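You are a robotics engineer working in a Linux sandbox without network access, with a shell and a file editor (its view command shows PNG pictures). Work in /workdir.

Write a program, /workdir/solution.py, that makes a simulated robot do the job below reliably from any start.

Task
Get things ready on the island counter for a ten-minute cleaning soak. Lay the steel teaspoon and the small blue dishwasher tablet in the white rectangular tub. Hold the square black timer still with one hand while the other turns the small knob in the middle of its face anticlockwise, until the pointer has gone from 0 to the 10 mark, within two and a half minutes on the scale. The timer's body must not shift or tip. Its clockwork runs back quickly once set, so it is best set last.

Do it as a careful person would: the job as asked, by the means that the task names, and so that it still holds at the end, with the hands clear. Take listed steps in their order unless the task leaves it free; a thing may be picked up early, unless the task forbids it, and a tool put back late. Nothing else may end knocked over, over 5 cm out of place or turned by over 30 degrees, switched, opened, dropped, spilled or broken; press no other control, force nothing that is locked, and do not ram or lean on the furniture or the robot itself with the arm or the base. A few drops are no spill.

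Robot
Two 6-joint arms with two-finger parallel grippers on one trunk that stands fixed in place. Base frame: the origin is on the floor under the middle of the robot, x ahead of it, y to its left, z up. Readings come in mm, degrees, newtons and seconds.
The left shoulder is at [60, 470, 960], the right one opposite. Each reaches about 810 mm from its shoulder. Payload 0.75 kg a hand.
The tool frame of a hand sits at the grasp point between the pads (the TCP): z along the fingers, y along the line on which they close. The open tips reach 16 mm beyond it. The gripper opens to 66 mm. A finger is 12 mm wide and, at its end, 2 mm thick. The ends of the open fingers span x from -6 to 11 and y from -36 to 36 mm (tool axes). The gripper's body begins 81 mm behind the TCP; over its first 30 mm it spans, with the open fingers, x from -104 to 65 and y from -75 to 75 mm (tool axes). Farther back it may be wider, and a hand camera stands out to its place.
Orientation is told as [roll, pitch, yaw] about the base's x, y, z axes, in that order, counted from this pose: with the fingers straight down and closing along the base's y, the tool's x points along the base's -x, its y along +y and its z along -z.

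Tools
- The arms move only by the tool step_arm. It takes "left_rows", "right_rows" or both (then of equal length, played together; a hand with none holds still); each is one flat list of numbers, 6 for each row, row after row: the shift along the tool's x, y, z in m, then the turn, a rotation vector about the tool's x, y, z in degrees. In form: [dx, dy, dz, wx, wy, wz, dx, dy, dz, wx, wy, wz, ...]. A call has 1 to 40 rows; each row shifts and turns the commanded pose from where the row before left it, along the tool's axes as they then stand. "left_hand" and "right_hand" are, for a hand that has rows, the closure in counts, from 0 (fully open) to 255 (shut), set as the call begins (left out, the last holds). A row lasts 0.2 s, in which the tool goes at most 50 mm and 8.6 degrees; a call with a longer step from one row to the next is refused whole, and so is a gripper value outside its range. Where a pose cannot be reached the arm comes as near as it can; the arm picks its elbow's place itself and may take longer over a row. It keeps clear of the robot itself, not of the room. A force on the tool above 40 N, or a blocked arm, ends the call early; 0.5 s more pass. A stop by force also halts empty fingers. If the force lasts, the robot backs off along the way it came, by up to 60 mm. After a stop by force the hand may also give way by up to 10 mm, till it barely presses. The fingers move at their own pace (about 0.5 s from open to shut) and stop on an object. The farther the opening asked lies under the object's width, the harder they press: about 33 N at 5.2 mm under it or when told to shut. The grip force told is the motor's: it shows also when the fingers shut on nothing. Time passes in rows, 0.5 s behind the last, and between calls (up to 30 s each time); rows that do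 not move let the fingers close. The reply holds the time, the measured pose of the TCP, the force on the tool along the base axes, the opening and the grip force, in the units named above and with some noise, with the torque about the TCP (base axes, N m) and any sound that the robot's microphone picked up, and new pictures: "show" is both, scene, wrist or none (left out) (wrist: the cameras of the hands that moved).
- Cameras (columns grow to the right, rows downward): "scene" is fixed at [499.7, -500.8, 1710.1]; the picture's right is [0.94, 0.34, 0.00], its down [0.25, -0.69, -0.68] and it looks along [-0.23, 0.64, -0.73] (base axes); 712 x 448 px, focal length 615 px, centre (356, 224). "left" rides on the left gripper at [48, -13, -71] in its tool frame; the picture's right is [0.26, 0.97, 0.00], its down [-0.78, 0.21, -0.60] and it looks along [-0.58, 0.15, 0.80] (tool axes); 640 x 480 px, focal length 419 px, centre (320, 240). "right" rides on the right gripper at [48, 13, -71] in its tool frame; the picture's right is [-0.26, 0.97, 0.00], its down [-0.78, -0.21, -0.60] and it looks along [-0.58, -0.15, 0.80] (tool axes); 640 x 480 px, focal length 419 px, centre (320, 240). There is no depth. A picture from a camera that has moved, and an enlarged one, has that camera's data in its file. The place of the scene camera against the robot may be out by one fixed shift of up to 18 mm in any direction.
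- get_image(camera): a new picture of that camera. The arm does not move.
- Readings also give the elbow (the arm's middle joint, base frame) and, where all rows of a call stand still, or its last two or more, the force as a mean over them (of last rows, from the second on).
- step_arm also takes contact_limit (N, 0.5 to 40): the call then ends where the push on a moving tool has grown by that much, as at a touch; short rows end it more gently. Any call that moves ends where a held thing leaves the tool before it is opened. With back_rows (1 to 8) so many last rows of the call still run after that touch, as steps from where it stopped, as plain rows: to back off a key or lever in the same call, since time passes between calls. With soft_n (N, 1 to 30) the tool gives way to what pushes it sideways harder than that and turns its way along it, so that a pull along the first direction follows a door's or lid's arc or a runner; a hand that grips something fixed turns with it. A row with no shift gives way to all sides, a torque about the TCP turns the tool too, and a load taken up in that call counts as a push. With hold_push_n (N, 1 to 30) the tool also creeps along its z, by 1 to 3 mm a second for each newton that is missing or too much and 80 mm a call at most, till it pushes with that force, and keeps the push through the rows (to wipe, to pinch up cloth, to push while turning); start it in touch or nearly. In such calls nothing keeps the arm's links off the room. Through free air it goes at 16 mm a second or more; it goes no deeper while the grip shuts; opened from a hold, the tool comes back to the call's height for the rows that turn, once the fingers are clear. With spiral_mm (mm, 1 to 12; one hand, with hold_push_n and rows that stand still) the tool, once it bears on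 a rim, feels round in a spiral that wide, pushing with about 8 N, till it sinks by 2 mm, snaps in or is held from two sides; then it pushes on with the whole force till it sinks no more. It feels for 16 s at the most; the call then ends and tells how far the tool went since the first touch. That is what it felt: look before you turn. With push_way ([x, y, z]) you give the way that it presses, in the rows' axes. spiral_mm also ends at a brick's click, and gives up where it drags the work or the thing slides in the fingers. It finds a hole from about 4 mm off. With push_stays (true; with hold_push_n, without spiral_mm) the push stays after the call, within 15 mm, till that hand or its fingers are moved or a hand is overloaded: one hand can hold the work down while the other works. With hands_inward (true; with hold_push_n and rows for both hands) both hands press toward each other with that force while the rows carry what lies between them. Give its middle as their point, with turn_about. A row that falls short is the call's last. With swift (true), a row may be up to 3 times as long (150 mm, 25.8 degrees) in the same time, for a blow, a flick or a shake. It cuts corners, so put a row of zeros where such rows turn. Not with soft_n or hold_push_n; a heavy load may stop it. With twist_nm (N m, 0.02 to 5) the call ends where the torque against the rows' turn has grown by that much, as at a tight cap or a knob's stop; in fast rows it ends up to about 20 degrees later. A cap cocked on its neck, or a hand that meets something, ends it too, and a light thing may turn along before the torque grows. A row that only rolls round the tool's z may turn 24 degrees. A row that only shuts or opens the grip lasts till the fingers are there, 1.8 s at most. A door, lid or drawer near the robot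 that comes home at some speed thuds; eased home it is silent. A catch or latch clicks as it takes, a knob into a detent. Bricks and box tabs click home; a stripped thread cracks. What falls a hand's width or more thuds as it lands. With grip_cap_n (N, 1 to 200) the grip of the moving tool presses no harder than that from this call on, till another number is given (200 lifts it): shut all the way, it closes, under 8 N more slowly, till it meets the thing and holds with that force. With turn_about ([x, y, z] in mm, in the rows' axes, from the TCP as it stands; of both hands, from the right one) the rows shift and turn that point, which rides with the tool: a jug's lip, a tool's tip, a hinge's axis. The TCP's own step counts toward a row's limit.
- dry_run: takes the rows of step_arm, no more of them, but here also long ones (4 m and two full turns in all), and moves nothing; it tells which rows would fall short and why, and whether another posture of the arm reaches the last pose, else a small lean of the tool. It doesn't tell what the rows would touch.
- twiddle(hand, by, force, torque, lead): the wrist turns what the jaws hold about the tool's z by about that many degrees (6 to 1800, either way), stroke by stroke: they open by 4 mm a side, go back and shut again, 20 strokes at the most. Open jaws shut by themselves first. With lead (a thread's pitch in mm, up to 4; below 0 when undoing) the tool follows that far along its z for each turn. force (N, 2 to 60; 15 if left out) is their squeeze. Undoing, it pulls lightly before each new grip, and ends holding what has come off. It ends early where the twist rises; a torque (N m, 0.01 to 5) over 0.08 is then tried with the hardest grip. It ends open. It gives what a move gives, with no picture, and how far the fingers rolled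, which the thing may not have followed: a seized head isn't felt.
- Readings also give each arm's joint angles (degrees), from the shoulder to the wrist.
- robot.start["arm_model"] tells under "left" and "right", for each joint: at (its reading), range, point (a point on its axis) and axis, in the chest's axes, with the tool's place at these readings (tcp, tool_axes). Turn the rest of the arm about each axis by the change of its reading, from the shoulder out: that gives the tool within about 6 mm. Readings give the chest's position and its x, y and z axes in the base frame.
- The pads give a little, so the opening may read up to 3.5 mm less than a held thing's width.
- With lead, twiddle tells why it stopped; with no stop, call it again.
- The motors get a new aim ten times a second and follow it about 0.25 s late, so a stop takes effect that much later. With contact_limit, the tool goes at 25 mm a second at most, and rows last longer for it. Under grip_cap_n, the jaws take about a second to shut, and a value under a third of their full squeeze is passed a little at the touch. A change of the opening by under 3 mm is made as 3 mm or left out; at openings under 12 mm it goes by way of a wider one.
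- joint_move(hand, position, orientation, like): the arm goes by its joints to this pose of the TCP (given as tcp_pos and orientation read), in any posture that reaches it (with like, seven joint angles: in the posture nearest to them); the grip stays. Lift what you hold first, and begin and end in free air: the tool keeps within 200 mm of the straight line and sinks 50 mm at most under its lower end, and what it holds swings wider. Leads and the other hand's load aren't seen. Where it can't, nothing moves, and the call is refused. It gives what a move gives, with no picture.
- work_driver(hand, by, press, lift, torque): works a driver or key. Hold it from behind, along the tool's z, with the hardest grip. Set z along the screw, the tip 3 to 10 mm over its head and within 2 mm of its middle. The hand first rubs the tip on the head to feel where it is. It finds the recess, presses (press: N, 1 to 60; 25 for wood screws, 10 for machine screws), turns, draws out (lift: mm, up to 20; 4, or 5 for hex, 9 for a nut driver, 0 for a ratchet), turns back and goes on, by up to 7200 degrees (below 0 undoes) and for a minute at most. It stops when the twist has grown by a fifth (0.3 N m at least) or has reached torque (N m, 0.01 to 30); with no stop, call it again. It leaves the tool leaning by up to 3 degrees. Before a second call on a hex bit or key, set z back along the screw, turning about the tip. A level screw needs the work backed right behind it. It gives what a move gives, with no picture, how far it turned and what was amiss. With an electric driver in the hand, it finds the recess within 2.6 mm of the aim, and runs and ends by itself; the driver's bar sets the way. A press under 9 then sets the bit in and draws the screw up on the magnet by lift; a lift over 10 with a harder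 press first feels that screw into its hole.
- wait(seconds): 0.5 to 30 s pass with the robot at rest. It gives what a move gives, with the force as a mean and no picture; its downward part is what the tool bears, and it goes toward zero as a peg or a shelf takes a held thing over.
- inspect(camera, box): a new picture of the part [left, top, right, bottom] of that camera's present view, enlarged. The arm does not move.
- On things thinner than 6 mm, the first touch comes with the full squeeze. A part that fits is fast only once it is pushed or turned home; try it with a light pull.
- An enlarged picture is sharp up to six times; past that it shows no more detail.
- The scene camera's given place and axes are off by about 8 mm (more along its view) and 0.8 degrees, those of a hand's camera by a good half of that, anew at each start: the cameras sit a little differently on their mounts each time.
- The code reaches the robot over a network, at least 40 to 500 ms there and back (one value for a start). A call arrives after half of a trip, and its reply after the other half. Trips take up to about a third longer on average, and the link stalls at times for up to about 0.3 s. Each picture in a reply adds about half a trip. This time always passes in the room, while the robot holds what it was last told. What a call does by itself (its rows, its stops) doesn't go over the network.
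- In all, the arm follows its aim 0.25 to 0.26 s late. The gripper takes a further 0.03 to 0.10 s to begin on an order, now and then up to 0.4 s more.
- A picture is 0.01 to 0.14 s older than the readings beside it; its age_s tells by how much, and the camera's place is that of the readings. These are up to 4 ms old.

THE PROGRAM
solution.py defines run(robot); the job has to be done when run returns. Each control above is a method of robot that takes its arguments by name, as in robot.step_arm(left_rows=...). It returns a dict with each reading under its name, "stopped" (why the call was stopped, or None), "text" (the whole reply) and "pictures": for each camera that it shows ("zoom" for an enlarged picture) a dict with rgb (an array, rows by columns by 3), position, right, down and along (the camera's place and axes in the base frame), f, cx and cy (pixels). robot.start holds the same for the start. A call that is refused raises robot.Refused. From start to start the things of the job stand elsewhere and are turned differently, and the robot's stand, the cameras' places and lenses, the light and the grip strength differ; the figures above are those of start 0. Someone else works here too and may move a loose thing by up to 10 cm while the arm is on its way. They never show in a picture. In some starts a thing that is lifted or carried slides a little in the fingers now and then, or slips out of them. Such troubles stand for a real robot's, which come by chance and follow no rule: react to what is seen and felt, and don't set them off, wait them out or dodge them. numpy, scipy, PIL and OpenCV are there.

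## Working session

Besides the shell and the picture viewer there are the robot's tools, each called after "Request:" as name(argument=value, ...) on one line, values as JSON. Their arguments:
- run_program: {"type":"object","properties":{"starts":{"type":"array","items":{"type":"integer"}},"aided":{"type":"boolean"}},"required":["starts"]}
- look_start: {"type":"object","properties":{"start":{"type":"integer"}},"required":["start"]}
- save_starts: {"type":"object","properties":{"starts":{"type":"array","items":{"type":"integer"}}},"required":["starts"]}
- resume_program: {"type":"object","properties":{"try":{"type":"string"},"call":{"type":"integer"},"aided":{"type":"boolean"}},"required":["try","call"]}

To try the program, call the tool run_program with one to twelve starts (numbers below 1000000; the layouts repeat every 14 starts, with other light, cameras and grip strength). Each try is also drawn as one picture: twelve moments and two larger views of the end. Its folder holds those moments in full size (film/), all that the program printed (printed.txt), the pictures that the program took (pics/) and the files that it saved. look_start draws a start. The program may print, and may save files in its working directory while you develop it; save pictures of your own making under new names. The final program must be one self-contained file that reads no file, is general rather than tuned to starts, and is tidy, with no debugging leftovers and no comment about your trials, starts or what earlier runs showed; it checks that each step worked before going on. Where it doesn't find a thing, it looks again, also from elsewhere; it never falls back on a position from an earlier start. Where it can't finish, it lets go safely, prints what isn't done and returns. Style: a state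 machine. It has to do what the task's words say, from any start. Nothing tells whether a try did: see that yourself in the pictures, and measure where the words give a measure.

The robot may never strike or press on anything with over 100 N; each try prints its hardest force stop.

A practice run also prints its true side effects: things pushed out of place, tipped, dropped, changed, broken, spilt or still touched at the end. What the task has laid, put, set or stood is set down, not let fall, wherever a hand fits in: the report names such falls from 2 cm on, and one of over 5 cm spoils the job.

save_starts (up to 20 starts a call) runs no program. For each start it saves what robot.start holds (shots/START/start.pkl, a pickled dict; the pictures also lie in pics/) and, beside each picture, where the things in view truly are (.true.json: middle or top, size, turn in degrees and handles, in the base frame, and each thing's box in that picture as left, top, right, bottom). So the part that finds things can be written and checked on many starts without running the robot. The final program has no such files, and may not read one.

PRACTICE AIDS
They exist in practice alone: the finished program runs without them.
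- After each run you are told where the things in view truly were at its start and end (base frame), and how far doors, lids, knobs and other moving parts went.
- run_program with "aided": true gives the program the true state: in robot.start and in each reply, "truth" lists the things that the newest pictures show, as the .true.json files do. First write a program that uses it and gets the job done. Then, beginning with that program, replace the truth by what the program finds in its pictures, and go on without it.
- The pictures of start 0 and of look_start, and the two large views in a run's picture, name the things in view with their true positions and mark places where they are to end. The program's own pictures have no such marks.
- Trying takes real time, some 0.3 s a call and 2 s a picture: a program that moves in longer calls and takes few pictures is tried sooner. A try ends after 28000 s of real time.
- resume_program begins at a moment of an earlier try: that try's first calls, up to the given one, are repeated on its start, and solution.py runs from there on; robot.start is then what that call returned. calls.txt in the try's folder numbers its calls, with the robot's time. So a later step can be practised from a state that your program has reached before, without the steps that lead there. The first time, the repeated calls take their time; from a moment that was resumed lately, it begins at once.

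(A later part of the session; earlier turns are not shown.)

Request:
run_program(starts=[14,15,17,18])

```text
start 14: the program ran to its end; ended at 201 s after 70 calls; force stops 0; side effects: none; picture: runs/014_start14/film.png
truly, at the start (base frame, mm): teaspoon middle [331.0, 124.0, 956.0], turned 27.0 degrees; white spoon tub top [490.0, 120.0, 954.0], turned 0.0 degrees; dishwasher tablet middle [343.0, 34.0, 958.0], turned -3.0 degrees; visual timer middle [465.0, -91.0, 1048.0], turned -87.0 degrees; timer dial middle [421.0, -94.0, 1048.0], turned to 0.0 degrees (shut 0.0, open 330.0); spoon tub middle [490.0, 120.0, 984.0], turned 0.0 degrees; muffin cup middle [410.0, 104.0, 801.0], turned -180.0 degrees; muffin cup middle [510.0, 103.0, 801.0], turned -180.0 degrees
truly, at the end (base frame, mm): teaspoon middle [492.0, 125.0, 960.0], turned 21.0 degrees; white spoon tub top [490.0, 120.0, 954.0], turned 0.0 degrees; dishwasher tablet middle [540.0, 92.0, 962.0], turned 61.0 degrees; visual timer middle [464.0, -91.0, 1048.0], turned -86.0 degrees; timer dial middle [420.0, -94.0, 1048.0], turned to 58.2 degrees (shut 0.0, open 330.0); spoon tub middle [490.0, 120.0, 984.0], turned 0.0 degrees; muffin cup middle [410.0, 104.0, 801.0], turned -180.0 degrees; muffin cup middle [510.0, 103.0, 801.0], turned -180.0 degrees; island baking cupboard top drawer middle [610.0, 93.0, 811.0], slid to 0.0 (shut 0.0, open 225.0); muffin cup middle [609.0, 103.0, 801.0], turned -180.0 degrees; muffin cup middle [709.0, 105.0, 801.0], turned -180.0 degrees
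truly, parts that move: timer dial turns from 0 (shut) to 330 (open) degrees: 0 at the start, 0 to 67.9 on the way, 58.2 at the end; island baking cupboard top drawer slides from 0 (shut) to 225 (open) mm: 0 at the start, 0 to 0 on the way, 0 at the end
The spoon and the tablet are in the tub, and the timer is set.
take pick seek:spo pick seek:tab seek:tim turn cpu 24 calls 71

start 15: the program ran to its end; ended at 422 s after 136 calls; force stops 0; side effects: none; picture: runs/014_start15/film.png
truly, at the start (base frame, mm): teaspoon middle [380.0, 30.0, 955.0], turned 0.0 degrees; white spoon tub top [666.0, 64.0, 954.0], turned 94.0 degrees; dishwasher tablet middle [431.0, 110.0, 958.0], turned -5.0 degrees; visual timer middle [410.0, -105.0, 1048.0], turned 126.0 degrees; timer dial middle [446.0, -79.0, 1048.0], turned to 0.0 degrees (shut 0.0, open 330.0); spoon tub middle [666.0, 64.0, 984.0], turned 94.0 degrees
truly, at the end (base frame, mm): teaspoon middle [651.0, 65.0, 960.0], turned -81.0 degrees; white spoon tub top [657.0, 62.0, 954.0], turned 93.0 degrees; dishwasher tablet middle [685.0, 95.0, 962.0], turned 1.0 degrees; visual timer middle [414.0, -105.0, 1048.0], turned 124.0 degrees; timer dial middle [451.0, -80.0, 1048.0], turned to 64.4 degrees (shut 0.0, open 330.0); spoon tub middle [657.0, 62.0, 984.0], turned 93.0 degrees; island baking cupboard top drawer middle [660.0, 93.0, 811.0], slid to 0.0 (shut 0.0, open 225.0)
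truly, parts that move: timer dial turns from 0 (shut) to 330 (open) degrees: 0 at the start, 0 to 89.2 on the way, 64.4 at the end; island baking cupboard top drawer slides from 0 (shut) to 225 (open) mm: 0 at the start, 0 to 0 on the way, 0 at the end
The spoon and the tablet are in the tub, and the timer is set.
take slid seek:tub pick seek:spo pick seek:tab slid seek:tub seek:tab seek:spo seek:tim turn turn turn turn turn cpu 43 calls 137

start 17: the program ran to its end; ended at 373 s after 119 calls; force stops 0; side effects: none; picture: runs/014_start17/film.png
truly, at the start (base frame, mm): teaspoon middle [384.0, 56.0, 956.0], turned 18.0 degrees; white spoon tub top [632.0, 17.0, 954.0], turned -1.0 degrees; dishwasher tablet middle [415.0, -105.0, 958.0], turned -92.0 degrees; visual timer middle [506.0, -160.0, 1048.0], turned -92.0 degrees; timer dial middle [462.0, -159.0, 1048.0], turned to 0.0 degrees (shut 0.0, open 330.0)
truly, at the end (base frame, mm): teaspoon middle [620.0, 12.0, 960.0], turned -21.0 degrees; white spoon tub top [627.0, 17.0, 954.0], turned -2.0 degrees; visual timer middle [505.0, -160.0, 1048.0], turned -91.0 degrees; timer dial middle [461.0, -160.0, 1048.0], turned to 58.1 degrees (shut 0.0, open 330.0); spoon tub middle [627.0, 17.0, 984.0], turned -2.0 degrees; muffin cup middle [560.0, 53.0, 801.0], turned -180.0 degrees; island baking cupboard top drawer middle [660.0, 43.0, 811.0], slid to 0.0 (shut 0.0, open 225.0); muffin cup middle [659.0, 53.0, 801.0], turned -180.0 degrees; muffin cup middle [759.0, 55.0, 801.0], turned -180.0 degrees
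truly, parts that move: timer dial turns from 0 (shut) to 330 (open) degrees: 0 at the start, 0 to 68.1 on the way, 58.1 at the end; island baking cupboard top drawer slides from 0 (shut) to 225 (open) mm: 0 at the start, 0 to 0 on the way, 0 at the end
The spoon and the tablet are in the tub, and the timer is set.
take slid seek:tub pick seek:spo pick seek:tab seek:tab pick seek:tab slid seek:tub seek:tab seek:spo seek:tim turn cpu 56 calls 120

start 18: the program ran to its end; ended at 361 s after 108 calls; force stops 0; side effects: none; picture: runs/014_start18/film.png
truly, at the start (base frame, mm): teaspoon middle [380.0, 180.0, 955.0], turned 0.0 degrees; white spoon tub top [658.0, 195.0, 954.0], turned 163.0 degrees; dishwasher tablet middle [396.0, 237.0, 958.0], turned -3.0 degrees; visual timer middle [403.0, 36.0, 1048.0], turned 47.0 degrees; timer dial middle [435.0, 5.0, 1048.0], turned to 0.0 degrees (shut 0.0, open 330.0); spoon tub middle [658.0, 195.0, 984.0], turned 163.0 degrees
truly, at the end (base frame, mm): teaspoon middle [654.0, 207.0, 960.0], turned 3.0 degrees; white spoon tub top [658.0, 195.0, 954.0], turned 163.0 degrees; dishwasher tablet middle [646.0, 172.0, 962.0], turned 11.0 degrees; visual timer middle [407.0, 32.0, 1048.0], turned 48.0 degrees; timer dial middle [439.0, 2.0, 1048.0], turned to 57.4 degrees (shut 0.0, open 330.0); spoon tub middle [658.0, 195.0, 984.0], turned 163.0 degrees
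truly, parts that move: timer dial turns from 0 (shut) to 330 (open) degrees: 0 at the start, 0 to 68.4 on the way, 57.4 at the end
Halted: the left hand has missed its hold
The spoon and the tablet are in the tub, and the timer is set.
take sear pick seek:spo pick seek:tab seek:tim reco seek:tim seek:tub seek:tim turn cpu 46 calls 109
```

```bash
cd /workdir/runs; cat 014_start15/trace.txt | cut -c1-200
```

```text
   6.0 #4 take_stock stock 
  61.5 #23 plan_transfer spoon 
  61.5 #23 approach tub  plan l 3.6 [  0.7  -0.4   0.3 -42.7  -2.9   0.5   0.    0.5  -0.4   0.1]
     look l 30.0 tub:48/60*[-0.4 -1.3  0.1]
  82.2 #25 slide_tub tub 
     entered [ 1.8 -0.5  1.9] dz -2.6
     grip 3.2
  94.2 #30 seek tub ['tub']
     look l 65.9 tub:111/136*[-0.1 -0.7 -0.1]
     found tub [588.2 115.8  94.5] 0.0 0 moved [-0.1 -0.7 -0.1]
 102.2 #33 plan_transfer spoon 
 102.2 #33 approach spoon  plan l 13.1 [ -0.7   2.3  36.5   1.6   0.1  21.4   0.2  -0.1 133.2  -1.5  -3.6   0.1   0.   23.9]
     look l 30.0 timer:15/17 tablet:0/11 spoon:36/37*[-2.7 -0.5 -0.4]
 120.7 #36 pick spoon 
     entered [-0.6 -1.5 -0.7] dz 0.2
     grip 6.7
 129.1 #39 carry_over spoon 
     look l 6.7 tub:40/40*[-0.3  0.   0.3]
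 145.7 #42 lay spoon  plan l 3.9 [ -0.7   2.3  36.5   1.6   0.1  21.4   0.2  -0.1 133.2  -1.5  -3.6   0.1   0.   23.9]
     entered [-1.7 -0.2  0.4] dz -1.3
 153.9 #45 seek spoon ['spoon']
     look l 65.5 tub:54/54*[ 0.   0.1 -0.1]
     found spoon [581.7 118.3 281.1] 4.0 0 moved [204.8  87.8 281.6]
 158.4 #48 plan_transfer tablet 
 158.4 #48 approach tablet  plan l 3.4 [  -0.2    2.4   26.1   -2.1   -0.2   -1.1    0.5   -0.7 -144.3    3.5    6.7    0.2    0.2    6. ]
     look l 51.7 tablet:56/56*[-2.   0.8 -0.2]
 175.1 #51 pick tablet 
     entered [-0.5  0.3  1. ] dz -1.1
     grip 25.6
 183.3 #54 carry_over tablet 
     look l 25.6 tub:65/65*[ 0.1 -0.1  0.1]
 187.8 #56 lay tablet  plan l 3.3 [  -0.2    2.4   26.1   -2.1   -0.2   -1.1    0.5   -0.7 -144.3    3.5    6.7    0.2    0.2    6. ]
     entered [-0.3  0.6 -0.6] dz 0.3
 194.8 #59 seek tablet ['tablet']
     look l 65.5 tub:90/100*[-0.4 -0.2 -0.2] spoon:65/72*[-0.  -0.6 -0.4]
     found tablet [614.6 148.1   3.3] 4.0 0 moved [186.5  36.6   8.1]
 199.2 #62 plan_return tub 
 199.2 #62 approach tub  plan l 3.5 [  0.7  -0.4   0.9 -41.9  -1.4   0.    0.5  -8.8   1.1  -1.7]
     look l 29.6 tub:39/44*[ 1.7 -0.5 -1.3]
 209.3 #64 slide_tub tub 
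     entered [-1.2 -1.  -2.2] dz 2.5
     grip 3.4
 222.2 #69 seek tub ['tub', 'spoon', 'tablet']
     look l 65.9 tub:221/227*[-1.1 -1.6  0.2]
     found tub [657.   65.2  93. ] 0.0 0 moved [-1.1 -1.6  0.2]
 229.3 #72 seek tub ['spoon', 'tablet']
     look l 65.9 tub:151/166*[-0.3  0.2 -0.2]
     found tablet [684.8  97.2 181.2] 4.0 1 moved [ 69.6 -51.6 177.9]
 242.0 #75 seek tub ['spoon']
     look l 65.9 tub:174/187*[-0.1 -0.3 -0. ] tablet:41/50*[-0.3  0.1  0.1]
     found spoon [650.7  66.2 279. ] 4.0 0 moved [ 68.4 -52.2  -1.8]
 245.9 #77 plan_timer timer 
 245.9 #77 seek timer ['timer']
     look l 65.9 timer:118/124*[-0.4  0.5  0.2] tub:41/41*[ 0.4 -0.3  0.4]
     found timer [417.4 -99.2  36.2] 0.0 0 moved [-0.4  0.5  0.2]
 259.1 #80 plan_timer timer 
 259.1 #80 hold_timer timer  plan l 4.5 [-186.   -53.2] hold 1.9 [88.6 -9.2 -3.2  0.8  6.3] 42
     look l 46.0 timer:58/59*[-0.4  0.  -0.1] tub:11/17
     look r 65.9 timer:42/43*[-0.4 -0.  -0.1]
     entered [ 0.3 -0.5 -0.3] dz 0.3
     grip 45.2
 290.0 #88 turn_knob timer 
     look l 46.0 timer:45/45*[0.4 0.1 0.3] tub:16/17
     pointer None
     entered [ 1.3  0.8 -1.1] dz -1.0
     grip 23.2
 305.4 #94 turn_knob timer 
     look l 46.2 timer:49/60*[ 0.5  0.5 -0.5]
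     pointer None
     entered [-0.8  0.9 -0.8] dz -1.0
     grip 23.2
 319.4 #100 check_pointer timer 
     look l 46.2 timer:53/54*[ 0.2 -0.3 -0.6] tub:41/41*[-0.9  0.3  0.3]
     pointer None
     look l 65.9 timer:96/98*[-0.3  0.1 -0.1]
     pointer 53.8
 333.6 #105 turn_knob timer 
     look l 46.0 timer:44/45*[ 0.2 -0.1  0.2] tub:13/16
     pointer None
     entered [-0.2  0.4 -0.4] dz -0.4
     grip 23.2
 349.2 #112 check_pointer timer 
     look l 46.2 timer:45/47*[ 0.6 -0.  -0.4] tub:30/36*[-0.3  0.   0.1]
     pointer None
     look l 65.9 timer:22/26
     pointer 35.6
 371.7 #117 turn_knob timer 
     look l 46.0 timer:44/44*[ 0.  -0.  -0.1] tub:14/17
     pointer None
     entered [-0.   0.1 -0.6] dz -0.1
     grip 23.2
 388.4 #123 turn_knob timer 
     look l 46.2 timer:57/59*[ 0.7  0.4 -0.4]
     pointer None
     entered [ 0.6 -0.3 -0.5] dz 0.2
     grip 23.2
 401.5 #129 check_pointer timer 
     look l 46.2 timer:39/41*[ 0.9 -0.3 -0.5] tub:31/37*[-0.3  0.3 -0. ]
     pointer None
     look l 65.9 timer:86/93*[-0.1  0.4 -0.2]
     pointer 73.7
 410.3 #133 let_go timer 
     look l 65.9 timer:115/125*[0.2 0.3 0. ]
     pointer 69.8
 421.7 #137 finish timer 
```

```bash
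cd /workdir/runs; cat 014_start18/trace.txt | cut -c1-200; grep -n -A12 'plan_transfer tablet' 014_start17/trace.txt | cut -c1-200 | head -50
```

```text
   6.2 #4 take_stock stock 
  63.7 #23 search spoon 
     look l 66.1 timer:76/76*[-0.4  0.2  0. ] tub:38/42*[ 0.3  0.3 -0.4] tablet:56/56*[-0.2 -0.3  0.2]
     look r 66.1 timer:61/65*[0.5 0.  0.2] tub:207/210*[0.1 0.2 0.5] tablet:56/56*[ 0.3 -0.3  0. ]
     look l 66.1 timer:57/57*[ 0.3 -0.2 -0.1] tub:22/22
     look r 66.1 timer:47/48*[0.3 0.  0.3] tub:238/255*[ 0.1 -0.2  0. ]
     look l 66.1 timer:55/55*[-0.1 -0.2 -0.1]
     look r 66.1 timer:198/200*[ 0.2  0.2 -0.3] tub:256/259*[-0.6 -0.4 -0. ]
     look l 66.1 timer:25/28*[-0.3 -0.2  0.1] tub:160/194*[0.3 0.1 0.2] tablet:56/56*[ 0.1  0.5 -0.2]
     look r 66.1 
     found spoon [369.2 181.9   0.1] 0 0 moved [369.2 181.9   0.1]
 140.3 #43 plan_transfer spoon 
 140.3 #43 approach spoon  plan l 3.5 [ -0.9   0.1 -19.6  -4.9   0.2  -5.6   0.1  -0.2  25.5  -6.3  -0.7   0.2   0.   16. ]
     look l 30.1 tub:82/136 tablet:43/43*[0.4 0.7 0. ] spoon:41/47*[-0.2 -0.2  0.3]
 161.1 #45 pick spoon 
     entered [-0.4 -1.4 -0.4] dz 0.6
     grip 7.0
 168.5 #48 carry_over spoon 
     look l 7.0 tub:48/49*[ 0.9  0.4 -0.2]
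 174.6 #50 lay spoon  plan l 2.7 [ -0.9   0.1 -19.6  -4.9   0.2  -5.6   0.1  -0.2  25.5  -6.3  -0.7   0.2   0.   16. ]
     entered [-0.2  1.4 -0.8] dz 0.5
 181.9 #53 seek spoon ['spoon']
     look l 65.8 tub:79/79*[-0.6  0.6 -0.1]
     found spoon [644.3 210.2   3.4] 4.0 0 moved [275.4  28.6   2.9]
 190.0 #56 plan_transfer tablet 
 190.0 #56 approach tablet  plan l 11.1 [ -0.1   1.6 -18.9   1.    0.1  -4.5   0.1   0.6 -49.3  11.4  -9.    1.1   0.5   8.7]
     look l 51.8 timer:24/29 tablet:56/56*[-0.7  0.4  0.2]
 208.3 #58 pick tablet 
     entered [ 0.8  0.9 -1.2] dz 0.8
     grip 35.7
 215.8 #61 carry_over tablet 
     look l 35.7 tub:53/56*[ 0.2 -0.1  0.1]
 221.2 #63 lay tablet  plan l 10.8 [ -0.1   1.6 -18.9   1.    0.1  -4.5   0.1   0.6 -49.3  11.4  -9.    1.1   0.5   8.7]
     entered [-1.3 -0.9 -2.8] dz 2.9
 229.4 #66 seek tablet ['tablet']
     look l 65.5 tub:136/138*[ 0.3  0.6 -0.1] spoon:61/72*[ 1.3 -0.  -0. ]
     found tablet [637.4 175.6 191.9] 4.0 0 moved [251.7 -63.2  14.7]
 236.7 #69 plan_timer timer 
 236.7 #69 seek timer ['timer']
     look l 65.5 timer:100/100*[ 0.2 -0.1  0.2] tub:104/104*[-0.1 -0.3  0.2] spoon:0/9
     found timer [401.   31.  317.6] 0.0 0 moved [ 0.2 -0.1  0.2]
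 250.2 #72 plan_timer timer 
 250.2 #72 hold_timer timer  plan r 6.4 [-28.2 -16.8] hold 5.3 [-81.4   4.4 -10.    0.6   8.5] 72
     look r 45.8 timer:58/59*[-0.1  0.5 -0.2] tub:40/40*[-0.4  0.  -0.2]
     look l 65.5 timer:61/69*[ 12.6 -17.9  12.5]
     entered [ 0.3 -0.4  0.1] dz -0.3
     grip 54.6
 275.5 #79 recover timer 
 279.6 #81 seek timer ['tub', 'timer']
     look r 66.1 timer:9/92 tub:216/225*[ 0.6 -0.3 -0. ] spoon:40/49*[-0.5 -0.1 -0.3]
     look r 66.1 timer:226/234*[ -8.9  14.6 -12.4] tub:50/51*[-0.5  0.1  0.3]
     found timer [404.6  28.2 317.4] 0.0 0 moved [ -9.   14.6 -12.4]
 297.1 #87 seek timer ['tub']
     look l 66.1 timer:25/25*[-0.2 -0.2  0. ] tub:191/192*[ 0.2 -0.  -0.3] tablet:56/56*[-0.2  0.2 -0.4] spoon:68/70*[-0.1  0.1  0.2]
     found tub [649.2 198.4 163.8] 0.0 0 moved [ 0.2 -0.  -0.3]
 311.1 #90 plan_timer timer 
 311.1 #90 seek timer ['timer']
     look l 66.1 timer:81/81*[-0.1 -0.4  0.2] tub:206/206*[0.2 0.  0. ] tablet:53/53*[ 0.1 -0.1  0.2] spoon:54/56*[0.1 0.1 0.2]
     found timer [404.3  27.6 317.6] 0.0 0 moved [-0.1 -0.4  0.2]
 315.9 #92 plan_timer timer 
 315.9 #92 hold_timer timer  plan r 7.2 [-28.2 -17.1] hold 5.3 [-86.2   8.1 -10.    0.1   9.3] 72
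     look r 45.8 timer:66/67*[ 0.   0.5 -0.1] tub:43/43*[-0.3  0.2 -0.1]
     look l 66.1 timer:61/72*[0.  0.6 0.1]
     entered [ 0.9 -0.6 -0.1] dz -0.9
     grip 47.2
 339.5 #98 turn_knob timer 
     look r 45.8 timer:62/62*[-0.2  0.  -0.2] tub:44/44*[-0.3  0.8 -0. ]
     pointer 0.9
     entered [ 0.5 -0.1 -0.5] dz 0.2
     grip 23.1
 355.2 #105 check_pointer timer 
     look r 46.2 timer:63/63*[-0.1 -0.2  0.4]
     pointer 63.8
 356.4 #106 let_go timer 
     look r 46.2 timer:69/70*[ 0.3  0.1 -0. ]
     pointer 58.9
 361.2 #109 finish timer 
24: 143.9 #47 plan_transfer tablet 
25- 143.9 #47 approach tablet  plan r 2.8 [  -0.     1.3   19.3    0.2   -0.1   -1.7   -0.4    0.1 -200.     0.4    2.5    0.     0.2    6.7]
26-     look r 52.0 timer:0/9 tablet:56/56*[-0.2 -1.6  0.1]
27- 175.3 #50 pick tablet 
28-     entered [ 0.2 -0.6 -0. ] dz 0.1
29-     grip 35.5
30- 182.5 #53 carry_over tablet 
31-     look r 35.5 
32- 187.1 #55 lay tablet  plan r 2.5 [  -0.     1.3   19.3    0.2   -0.1   -1.7   -0.4    0.1 -200.     0.4    2.5    0.     0.2    6.7]
33-     entered [-0.9 -0.1 -1.5] dz 1.0
34- 194.2 #58 seek tablet ['tablet']
35-     look r 65.6 timer:54/60*[-0.8  0.9  0.5] tub:126/131*[ 0.4 -1.9 -0.1] spoon:48/55*[-0.1 -2.  -0.5]
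36-     found tablet [400.5  31.1 126.3] 0 1 moved [-17.  138.3  38.2]
37: 208.2 #62 plan_transfer tablet 
38- 208.2 #62 approach tablet  plan l 9.7 [  0.1   2.3 -22.3  -3.2   0.2  -4.5  -0.8  -0.7  28.3 -14.6   2.8   3.4   0.1   8.6]
39-     look l 51.8 timer:76/76*[ 0.4 -0.  -0.3] tub:44/44*[-0.4  0.2  0.3] tablet:55/76
40- 223.9 #65 seek tablet ['tablet']
41-     look l 65.8 timer:25/25*[-0.1  0.5 -0.2] tub:34/34*[ 0.   0.7 -0.2] tablet:60/66*[ 0.1  1.5 -0.5]
42-     found tablet [400.4  32.5 125.9] 0 1 moved [ 0.1  1.5 -0.5]
43: 232.0 #68 plan_transfer tablet 
44- 232.0 #68 approach tablet  plan l 12.3 [ -0.1   2.4 -19.5   0.5   0.2  -2.5  -0.6  -0.6  22.  -13.6  -4.1   8.7   0.3   4. ]
45-     look l 51.8 timer:70/70*[0.2 0.1 0.2] tub:54/54*[-0.4 -0.   0.2] tablet:54/75
46- 243.1 #70 pick tablet 
47-     entered [-2.1 -0.9 -1.3] dz 1.9
48-     grip 25.6
49- 250.8 #73 carry_over tablet 
50-     look l 25.6 timer:0/11 tub:43/43*[0.1 0.1 0.3] spoon:19/19
51- 255.4 #75 lay tablet  plan l 12.3 [ -0.1   2.4 -19.5   0.5   0.2  -2.5  -0.6  -0.6  22.  -13.6  -4.1   8.7   0.3   4. ]
52-     entered [-0.6  0.3 -2. ] dz 2.0
53- 262.1 #78 seek tablet ['tablet']
54-     look l 65.6 timer:20/20 tub:99/111*[ 0.1  0.2 -0.4] spoon:67/72*[0.3 1.  0.8]
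55-     found tablet [525.   42.9 131.4] 4.0 0 moved [124.7  10.5   5.5]
```

```bash
cd /workdir && ls && wc -l src/*.py dev/*.py && cat build.sh && cat src/p1*.py src/p2*.py
```

```text
build.sh
dev
my
pics
runs
shots
solution.py
src
start0
   125 src/p1_geometry.py
   185 src/p2_shapes.py
   278 src/p3_vision.py
   208 src/p4_eyes.py
   390 src/p5_plan.py
   125 src/p6_arms.py
   127 src/p7_skills.py
   409 src/p8_job.py
  1562 dev/all.py
   109 dev/base.py
    14 dev/cache.py
    33 dev/cal.py
    34 dev/cal2.py
    57 dev/dims.py
    54 dev/dims2.py
    40 dev/dims3.py
    21 dev/e1.py
    23 dev/e2.py
    13 dev/e3.py
    35 dev/e4.py
    16 dev/e5.py
    22 dev/e6.py
    13 dev/e7.py
    21 dev/e8.py
    75 dev/fing.py
    91 dev/fit0.py
    21 dev/gaps.py
    10 dev/lay.py
    54 dev/lib.py
    10 dev/mos.py
    14 dev/ortho.py
    14 dev/play.py
    31 dev/reach.py
     6 dev/show.py
     5 dev/t.py
    22 dev/t1.py
    26 dev/t2.py
    12 dev/t3.py
    45 dev/t4.py
    15 dev/t5.py
     6 dev/t6.py
    20 dev/v.py
     8 dev/v2.py
    32 dev/views.py
    48 dev/wrap.py
  4479 total
#!/bin/bash
cd /workdir
if [ "$1" = final ]; then cat src/p*.py > solution.py; else cat src/p*.py dev/wrap.py $1 > solution.py; fi
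python -m pyflakes solution.py 2>/dev/null | head; python -c "import ast;ast.parse(open('/workdir/solution.py').read())"; wc -l solution.py
"""Lay the teaspoon and the dishwasher tablet in the tub, then set the timer to ten minutes.

Lengths are in mm and angles in degrees; poses are 4 x 4 matrices. The hand cameras find the
things by their edges, and the same edges calibrate the arms. The job itself is the state machine
`Job` at the end of the file.
"""
import contextlib
import copy
import functools
from collections import namedtuple

import cv2
import numpy as np
from scipy.spatial import cKDTree
from scipy.spatial.transform import Rotation

# ------------------------------------------------------------------------------------ geometry

X, Y, Z = np.eye(3)


def frame(rotation=np.eye(3), origin=(0, 0, 0)):
    rotation, origin = np.asarray(rotation, float), np.asarray(origin, float)
    pose = np.zeros(np.broadcast_shapes(rotation.shape[:-2], origin.shape[:-1]) + (4, 4))
    pose[..., :3, :3], pose[..., :3, 3], pose[..., 3, 3] = rotation, origin, 1
    return pose


def shift(x=0, y=0, z=0):
    return frame(origin=np.stack(np.broadcast_arrays(x, y, z), -1))


def spin(axis, degrees):
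    """The pose that turns about a coordinate axis, given as 'x', 'y' or 'z'."""
    angle = np.radians(degrees)
    i, j = {"x": (1, 2), "y": (2, 0), "z": (0, 1)}[axis]
    pose = np.tile(np.eye(4), np.shape(angle) + (1, 1))
    pose[..., i, i] = pose[..., j, j] = np.cos(angle)
    pose[..., j, i], pose[..., i, j] = np.sin(angle), -np.sin(angle)
    return pose


def undo(pose):
    back = np.swapaxes(pose[..., :3, :3], -1, -2)
    return frame(back, -(back @ pose[..., :3, 3:])[..., 0])


def carry(pose, points):
    """Points (..., n, 3) of a pose's own frame, told in the outer frame."""
    return points @ np.swapaxes(pose[..., :3, :3], -1, -2) + pose[..., None, :3, 3]


def length(vectors):
    return np.linalg.norm(vectors, axis=-1)


def unit(vectors):
    return vectors / (length(vectors)[..., None] + 1e-12)


def wrap(angle, period=360):
    return (angle + period / 2) % period - period / 2


def turn_vector(pose):
    return Rotation.from_matrix(pose[..., :3, :3]).as_rotvec(degrees=True)


def turn_matrix(vector):
    return Rotation.from_rotvec(vector, degrees=True).as_matrix()


def blend(start, end, fractions):
    """Poses on the straight way from one pose to another."""
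    step, part = undo(start) @ end, np.asarray(fractions, float)[:, None]
    return start @ frame(turn_matrix(part * turn_vector(step)), part * step[:3, 3])


# ---------------------------------------------------------------------------------- kinematics

SIDE = {"left": 1, "right": -1}
OTHER = {"left": "right", "right": "left"}
SHOULDER = {hand: np.array([60.0, 470.0 * side, 960.0]) for hand, side in SIDE.items()}
UPPER_ARM, FOREARM, HAND, BEND = 305.85, 300.0, 199.8, 11.227
POINTING_DOWN = spin("y", 180)
FULL_OPENING = 66.0


def forward(hand, joints):
    """The tool's pose for joints (waist, shoulder, elbow, forearm roll, wrist pitch, wrist roll)."""
    q, side = np.moveaxis(np.asarray(joints, float), -1, 0), SIDE[hand]
    return (frame(origin=SHOULDER[hand]) @ spin("z", -side * q[0]) @ spin("y", q[1] + BEND)
            @ shift(z=UPPER_ARM) @ spin("y", q[2] - BEND) @ shift(z=FOREARM)
            @ spin("z", -side * q[3]) @ spin("y", q[4]) @ spin("z", -side * q[5]) @ shift(z=HAND))


def inverse(hand, pose):
    """Joints for a pose; out of reach, the elbow's angle goes on falling below a straight arm's."""
    side = SIDE[hand]
    wrist = pose[..., :3, 3] - HAND * pose[..., :3, 2] - SHOULDER[hand]
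    cosine = (length(wrist) ** 2 - UPPER_ARM ** 2 - FOREARM ** 2) / (2 * UPPER_ARM * FOREARM)
    fold = np.arccos(np.clip(cosine, -1, 1))
    lean = (np.arctan2(length(wrist[..., :2]), wrist[..., 2])
            - np.arctan2(FOREARM * np.sin(fold), UPPER_ARM + FOREARM * np.cos(fold)))
    waist = np.arctan2(wrist[..., 1], wrist[..., 0])
    m = spin("y", -np.degrees(lean + fold)) @ spin("z", -np.degrees(waist)) @ pose
    joints = np.degrees(np.stack([
        -side * waist, lean, fold - np.maximum(cosine - 1, 0),
        -side * np.arctan2(m[..., 1, 2], m[..., 0, 2]), np.arccos(np.clip(m[..., 2, 2], -1, 1)),
        -side * np.arctan2(m[..., 2, 1], -m[..., 2, 0])], -1))
    return joints + [0, -BEND, BEND, 0, 0, 0]


def elbow_place(hand, joints):
    q = np.moveaxis(np.asarray(joints, float), -1, 0)
    return SHOULDER[hand] + UPPER_ARM * (spin("z", -SIDE[hand] * q[0]) @ spin("y", q[1] + BEND))[..., :3, 2]


def camera_mount(hand):
    """The hand camera's nominal pose in the tool's frame; its axes are right, down and along."""
    side = SIDE[hand]
    right, along = unit(np.array([[0.2614 * side, 0.9652, 0], [-0.5755, 0.1559 * side, 0.8028]]))
    return frame(np.column_stack([right, np.cross(along, right), along]), [48.3, -13 * side, -71])


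# -------------------------------------------------------------------------------------- shapes
# Each thing's own frame lies under its middle, on the counter. The timer faces along its x, and
# the spoon's bowl points along its x.

COUNTER = 950.0
TUB = np.array([190.0, 130.0, 67.4])
TUB_WALL, TUB_CORNER = 4.0, 8.0
TABLET = np.array([36.0, 26.0, 16.0])
TIMER_SIDE, TIMER_DEPTH, TIMER_CORNER, TIMER_BEVEL = 195.2, 44.2, 24.9, 3.9
KNOB_RADIUS, KNOB_FRONT, POINTER_HEIGHT = 12.0, 19.0, 2.4
DIAL = frame(np.column_stack([Y, Z, X]), [22.85, 0, 98])  # the middle of the timer's face, z outwards
SPOON = np.array([  # along the spoon: x, half width, height
    [-69, 0, 0.5], [-66.5, 4.9, 0.5], [-61, 6.4, 0.6], [-40, 5.8, 3.9], [-15, 3.7, 8], [5, 2.6, 10.5],
    [14, 2.8, 10.3], [21, 3.1, 7.5], [26, 6, 6.8], [34, 11.8, 6.1], [45, 14.3, 6.5], [56, 12.7, 7.8],
    [64, 6.5, 10.7], [68.6, 0, 11]])
FINGER_TIP = 17.5

# An edge is a row: point, tangent, the normals of the two faces that meet there (the second is zero
# for a painted edge), the radius of its rounding, and its look.
POINT, TANGENT, FACE_A, FACE_B, RADIUS, LOOK = slice(0, 3), slice(3, 6), slice(6, 9), slice(9, 12), 12, 13
DARKER, EITHER, BRIGHTER, LINE = range(4)


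def edge(start, end, face_a, face_b=None, radius=0.0, look=EITHER, pitch=6.0):
    """Probes along a straight edge; seen from `face_a`, a painted one has its inside on its left."""
    start, end = np.asarray(start, float), np.asarray(end, float)
    count = max(1, round(length(end - start) / pitch))
    if face_b is None:
        face_b, tangent = np.zeros(3), unit(end - start)
    else:
        tangent = np.cross(face_a, face_b)
    return np.array([np.r_[start + (end - start) * (k + 0.5) / count, tangent, face_a, face_b, radius, look]
                     for k in range(count)])


def ring(width, depth, corner, z):
    """A closed rounded rectangle, anticlockwise."""
    points = []
    for k, (sx, sy) in enumerate([(1, 1), (-1, 1), (-1, -1), (1, -1)]):
        for angle in np.radians(90 * k + np.linspace(0, 90, 2 + int(corner // 5))):
            points.append([sx * (width / 2 - corner) + corner * np.cos(angle),
                           sy * (depth / 2 - corner) + corner * np.sin(angle), z])
    return np.array(points + points[:1])


def rim(points, cap, outwards, radius, look, pitch):
    """The edge between a flat cap and the walls that stand along an anticlockwise ring."""
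    return np.vstack([edge(a, b, cap, outwards * unit(np.cross(b - a, Z)), radius, look, pitch)
                      for a, b in zip(points, points[1:]) if length(b - a) > 0.1])


def box_edges(width, depth, low, high, corner, bevel, look, pitch):
    inner = width - 2 * bevel, depth - 2 * bevel, corner - bevel
    edges = [rim(ring(*inner, high - bevel), Z, 1, bevel, look, pitch),
             rim(ring(*inner, low + bevel), -Z, 1, bevel, look, pitch)]
    for sx in (-1, 1):
        for sy in (-1, 1):
            x, y = sx * (width / 2 - corner), sy * (depth / 2 - corner)
            edges.append(edge([x, y, low + bevel], [x, y, high - bevel], sx * X, sy * Y, corner, look, pitch))
    return np.vstack(edges)


def painted(points, look, pitch):
    """The outline of a patch that faces up, given anticlockwise."""
    return np.vstack([edge(a, b, Z, None, 0, look, pitch) for a, b in zip(points, points[1:])])


def placed(pose, edges):
    edges = edges.copy()
    edges[:, POINT] = carry(pose, edges[:, POINT])
    for part in (TANGENT, FACE_A, FACE_B):
        edges[:, part] = edges[:, part] @ pose[:3, :3].T
    return edges


def timer_edges():
    angles = np.radians(np.arange(17) * 22.5)
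    circle = np.column_stack([np.cos(angles), np.sin(angles), 0 * angles]).round(9)
    marks = [edge(way * 47.5, way * 55, Z, None, 0, LINE, 4) for way in spin("z", np.arange(1, 12) * 30)[:, :3, 1]]
    body = box_edges(TIMER_SIDE, TIMER_SIDE, -TIMER_DEPTH / 2, TIMER_DEPTH / 2, TIMER_CORNER, TIMER_BEVEL, DARKER, 6)
    face = np.vstack([painted(88.9 * np.sign(circle) * np.abs(circle) ** 0.316, BRIGHTER, 6), *marks])
    edges = np.vstack([placed(shift(-DIAL[0, 3]) @ DIAL, body), placed(DIAL, face)])
    return edges[edges[:, 2] > 7]  # the foot and the shadow hide the lowest edges


def tub_edges():
    half = TUB_WALL / 2
    lip = ring(TUB[0] - TUB_WALL, TUB[1] - TUB_WALL, TUB_CORNER - half, TUB[2] - half)
    return np.vstack([box_edges(*TUB[:2], 1, TUB[2], TUB_CORNER, half, EITHER, 4), rim(lip, Z, -1, half, EITHER, 4)])


def finger_edges(opening):
    edges = []
    for side in (-1, 1):
        corners = np.array([[14.4, 17.2, -18], [7, 1.7, 18], [7, 0, 18], [-3, 0, 18], [-20, 4.7, -30]])
        corners = (corners + [0, opening / 2, 0]) * [1, side, 1]
        facing = unit(np.array([1, -0.3 * side, -0.5]))
        edges += [edge(*corners[k:k + 2][::side], facing, None, 0, DARKER, pitch)
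                  for k, pitch in ((0, 3), (2, 1.5), (3, 3))]
    return np.vstack(edges)


def box_balls(low, high, pitch, radius):
    """The surface of a box as rows (x, y, z, radius)."""
    axes = [np.linspace(a, b, 1 + int(np.ceil((b - a) / pitch))) for a, b in zip(low, high)]
    grid = np.stack(np.meshgrid(*axes), -1).reshape(-1, 3)
    grid = grid[((grid == low) | (grid == high)).any(1)]
    return np.column_stack([grid, np.full(len(grid), radius)])


def box_gap(points, half, corner=0.0):
    """Distance to a box about the origin; below zero inside."""
    beyond = np.abs(points) - half + corner
    return length(np.maximum(beyond, 0)) + np.minimum(beyond.max(-1), 0) - corner


def prism_gap(across, along):
    return np.hypot(np.maximum(across, 0), np.maximum(along, 0)) + np.minimum(np.maximum(across, along), 0)


def timer_gap(points):
    x, y, z = carry(undo(DIAL), points).T
    body = prism_gap(box_gap(np.column_stack([x, y]), 98, TIMER_CORNER), np.abs(points[:, 0]) - DIAL[0, 3])
    knob = prism_gap(np.hypot(x, y) - KNOB_RADIUS, np.abs(z) - KNOB_FRONT)
    foot = box_gap(points - [-25, 0, 0], [15, 80, 12])
    return np.minimum(np.minimum(body, knob), foot)


def tub_gap(points):
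    wall = np.abs(box_gap(points[:, :2], TUB[:2] / 2, TUB_CORNER) + TUB_WALL / 2) - TUB_WALL / 2
    return prism_gap(wall, points[:, 2] - TUB[2])


def spoon_gap(points):
    return np.minimum(box_gap(points, [69, 6, 11]), box_gap(points - [46, 0, 0], [23, 15, 11], 6))


# For the eyes a shape has edges, which show in one of a picture's channels with at least some contrast,
# the turn after which it looks the same, and the steps (x, y, yaw) in which it is sought. For planning it
# has its distance function, balls on its surface, and a line of points (x, height) by which to pinch it.
Shape = namedtuple("Shape", "edges channel contrast symmetry steps gap balls spine", defaults=(None,) * 5)


def spoon_shape(profile, pinched):
    outline = np.vstack([profile * [1, -1, 1], profile[-2::-1]])
    balls = np.vstack([np.column_stack([outline - Z, np.ones(len(outline))]), [45, 0, 1, 1]])
    along = np.linspace(*pinched, 7)
    return Shape(painted(outline, EITHER, 4), "colour", 0.025, 360, (10, 10, 12), spoon_gap, balls,
                 np.column_stack([along, np.interp(along, profile[:, 0], profile[:, 2]) - 1]))


def tablet_shape(turn=None):
    """The tablet with its blue layer up, or turned over in some way."""
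    edges, size = box_edges(35.4, 25.4, 10.2, 15.3, 3, 1.8, BRIGHTER, 2), TABLET
    if turn is not None:
        border = ring(35.4, 25.4, 3, 10.5)
        lines = [edge(a, b, unit(np.cross(b - a, Z)), None, 0, EITHER, 2) for a, b in zip(border, border[1:])]
        size = np.abs(turn[:3, :3]) @ TABLET
        edges = placed(shift(z=size[2] / 2) @ turn @ shift(z=-TABLET[2] / 2),
                       np.vstack([box_edges(35.6, 25.6, 0.2, 15.5, 3, 1.8, EITHER, 2), *lines]))
    half = size * [0.5, 0.5, 1]
    return Shape(edges, "blue" if turn is None else "colour", 0.03, 180 if size[2] < 20 else 360, (9, 9, 30),
                 lambda points: box_gap(points, half), box_balls(half * [-1, -1, 0], half, 18, 0),
                 np.array([[-1, 0.62 * size[2]], [1, 0.62 * size[2]]]))


TIMER_HULL = carry(DIAL, np.vstack([ring(TIMER_SIDE, TIMER_SIDE, TIMER_CORNER, z) for z in (0, -TIMER_DEPTH)]))
TUB_HULL = np.vstack([ring(*TUB[:2], TUB_CORNER, z) for z in (0, TUB[2])])
TUB_WALLS = [np.array([[*corner * (TUB[:2] / 2 - TUB_WALL), z] for corner in pair for z in (TUB_WALL, TUB[2])])
             for pair in np.array([[(1, 1), (-1, 1)], [(-1, 1), (-1, -1)], [(-1, -1), (1, -1)], [(1, -1), (1, 1)]])]
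HULLS = {"timer": TIMER_HULL, "tub": TUB_HULL}
SHAPES = {  # the ways in which each thing can lie, the usual one first
    "timer": [Shape(timer_edges(), "grey", 0.06, 360, (12, 12, 10), timer_gap,
                    np.column_stack([TIMER_HULL, np.ones(len(TIMER_HULL))]))],
    "tub": [Shape(tub_edges(), "colour", 0.015, 180, (12, 12, 10), tub_gap,
                  box_balls([-93, -63, 2], [93, 63, 65], 22, 2))],
    "tablet": [tablet_shape(turn) for turn in (None, spin("x", 180), spin("x", 90), spin("y", 90))],
    "spoon": [spoon_shape(SPOON, (-18, 14)), spoon_shape(SPOON * [1, 1, -1] + [0, 0, 12.5], (-42, -18))]}


def lying(place, rest=0.0):
    """The pose of a thing at place = (x, y, yaw) that rests so high above the counter."""
    place = np.asarray(place, float)
    return shift(place[..., 0], place[..., 1], COUNTER + rest) @ spin("z", place[..., 2])
```

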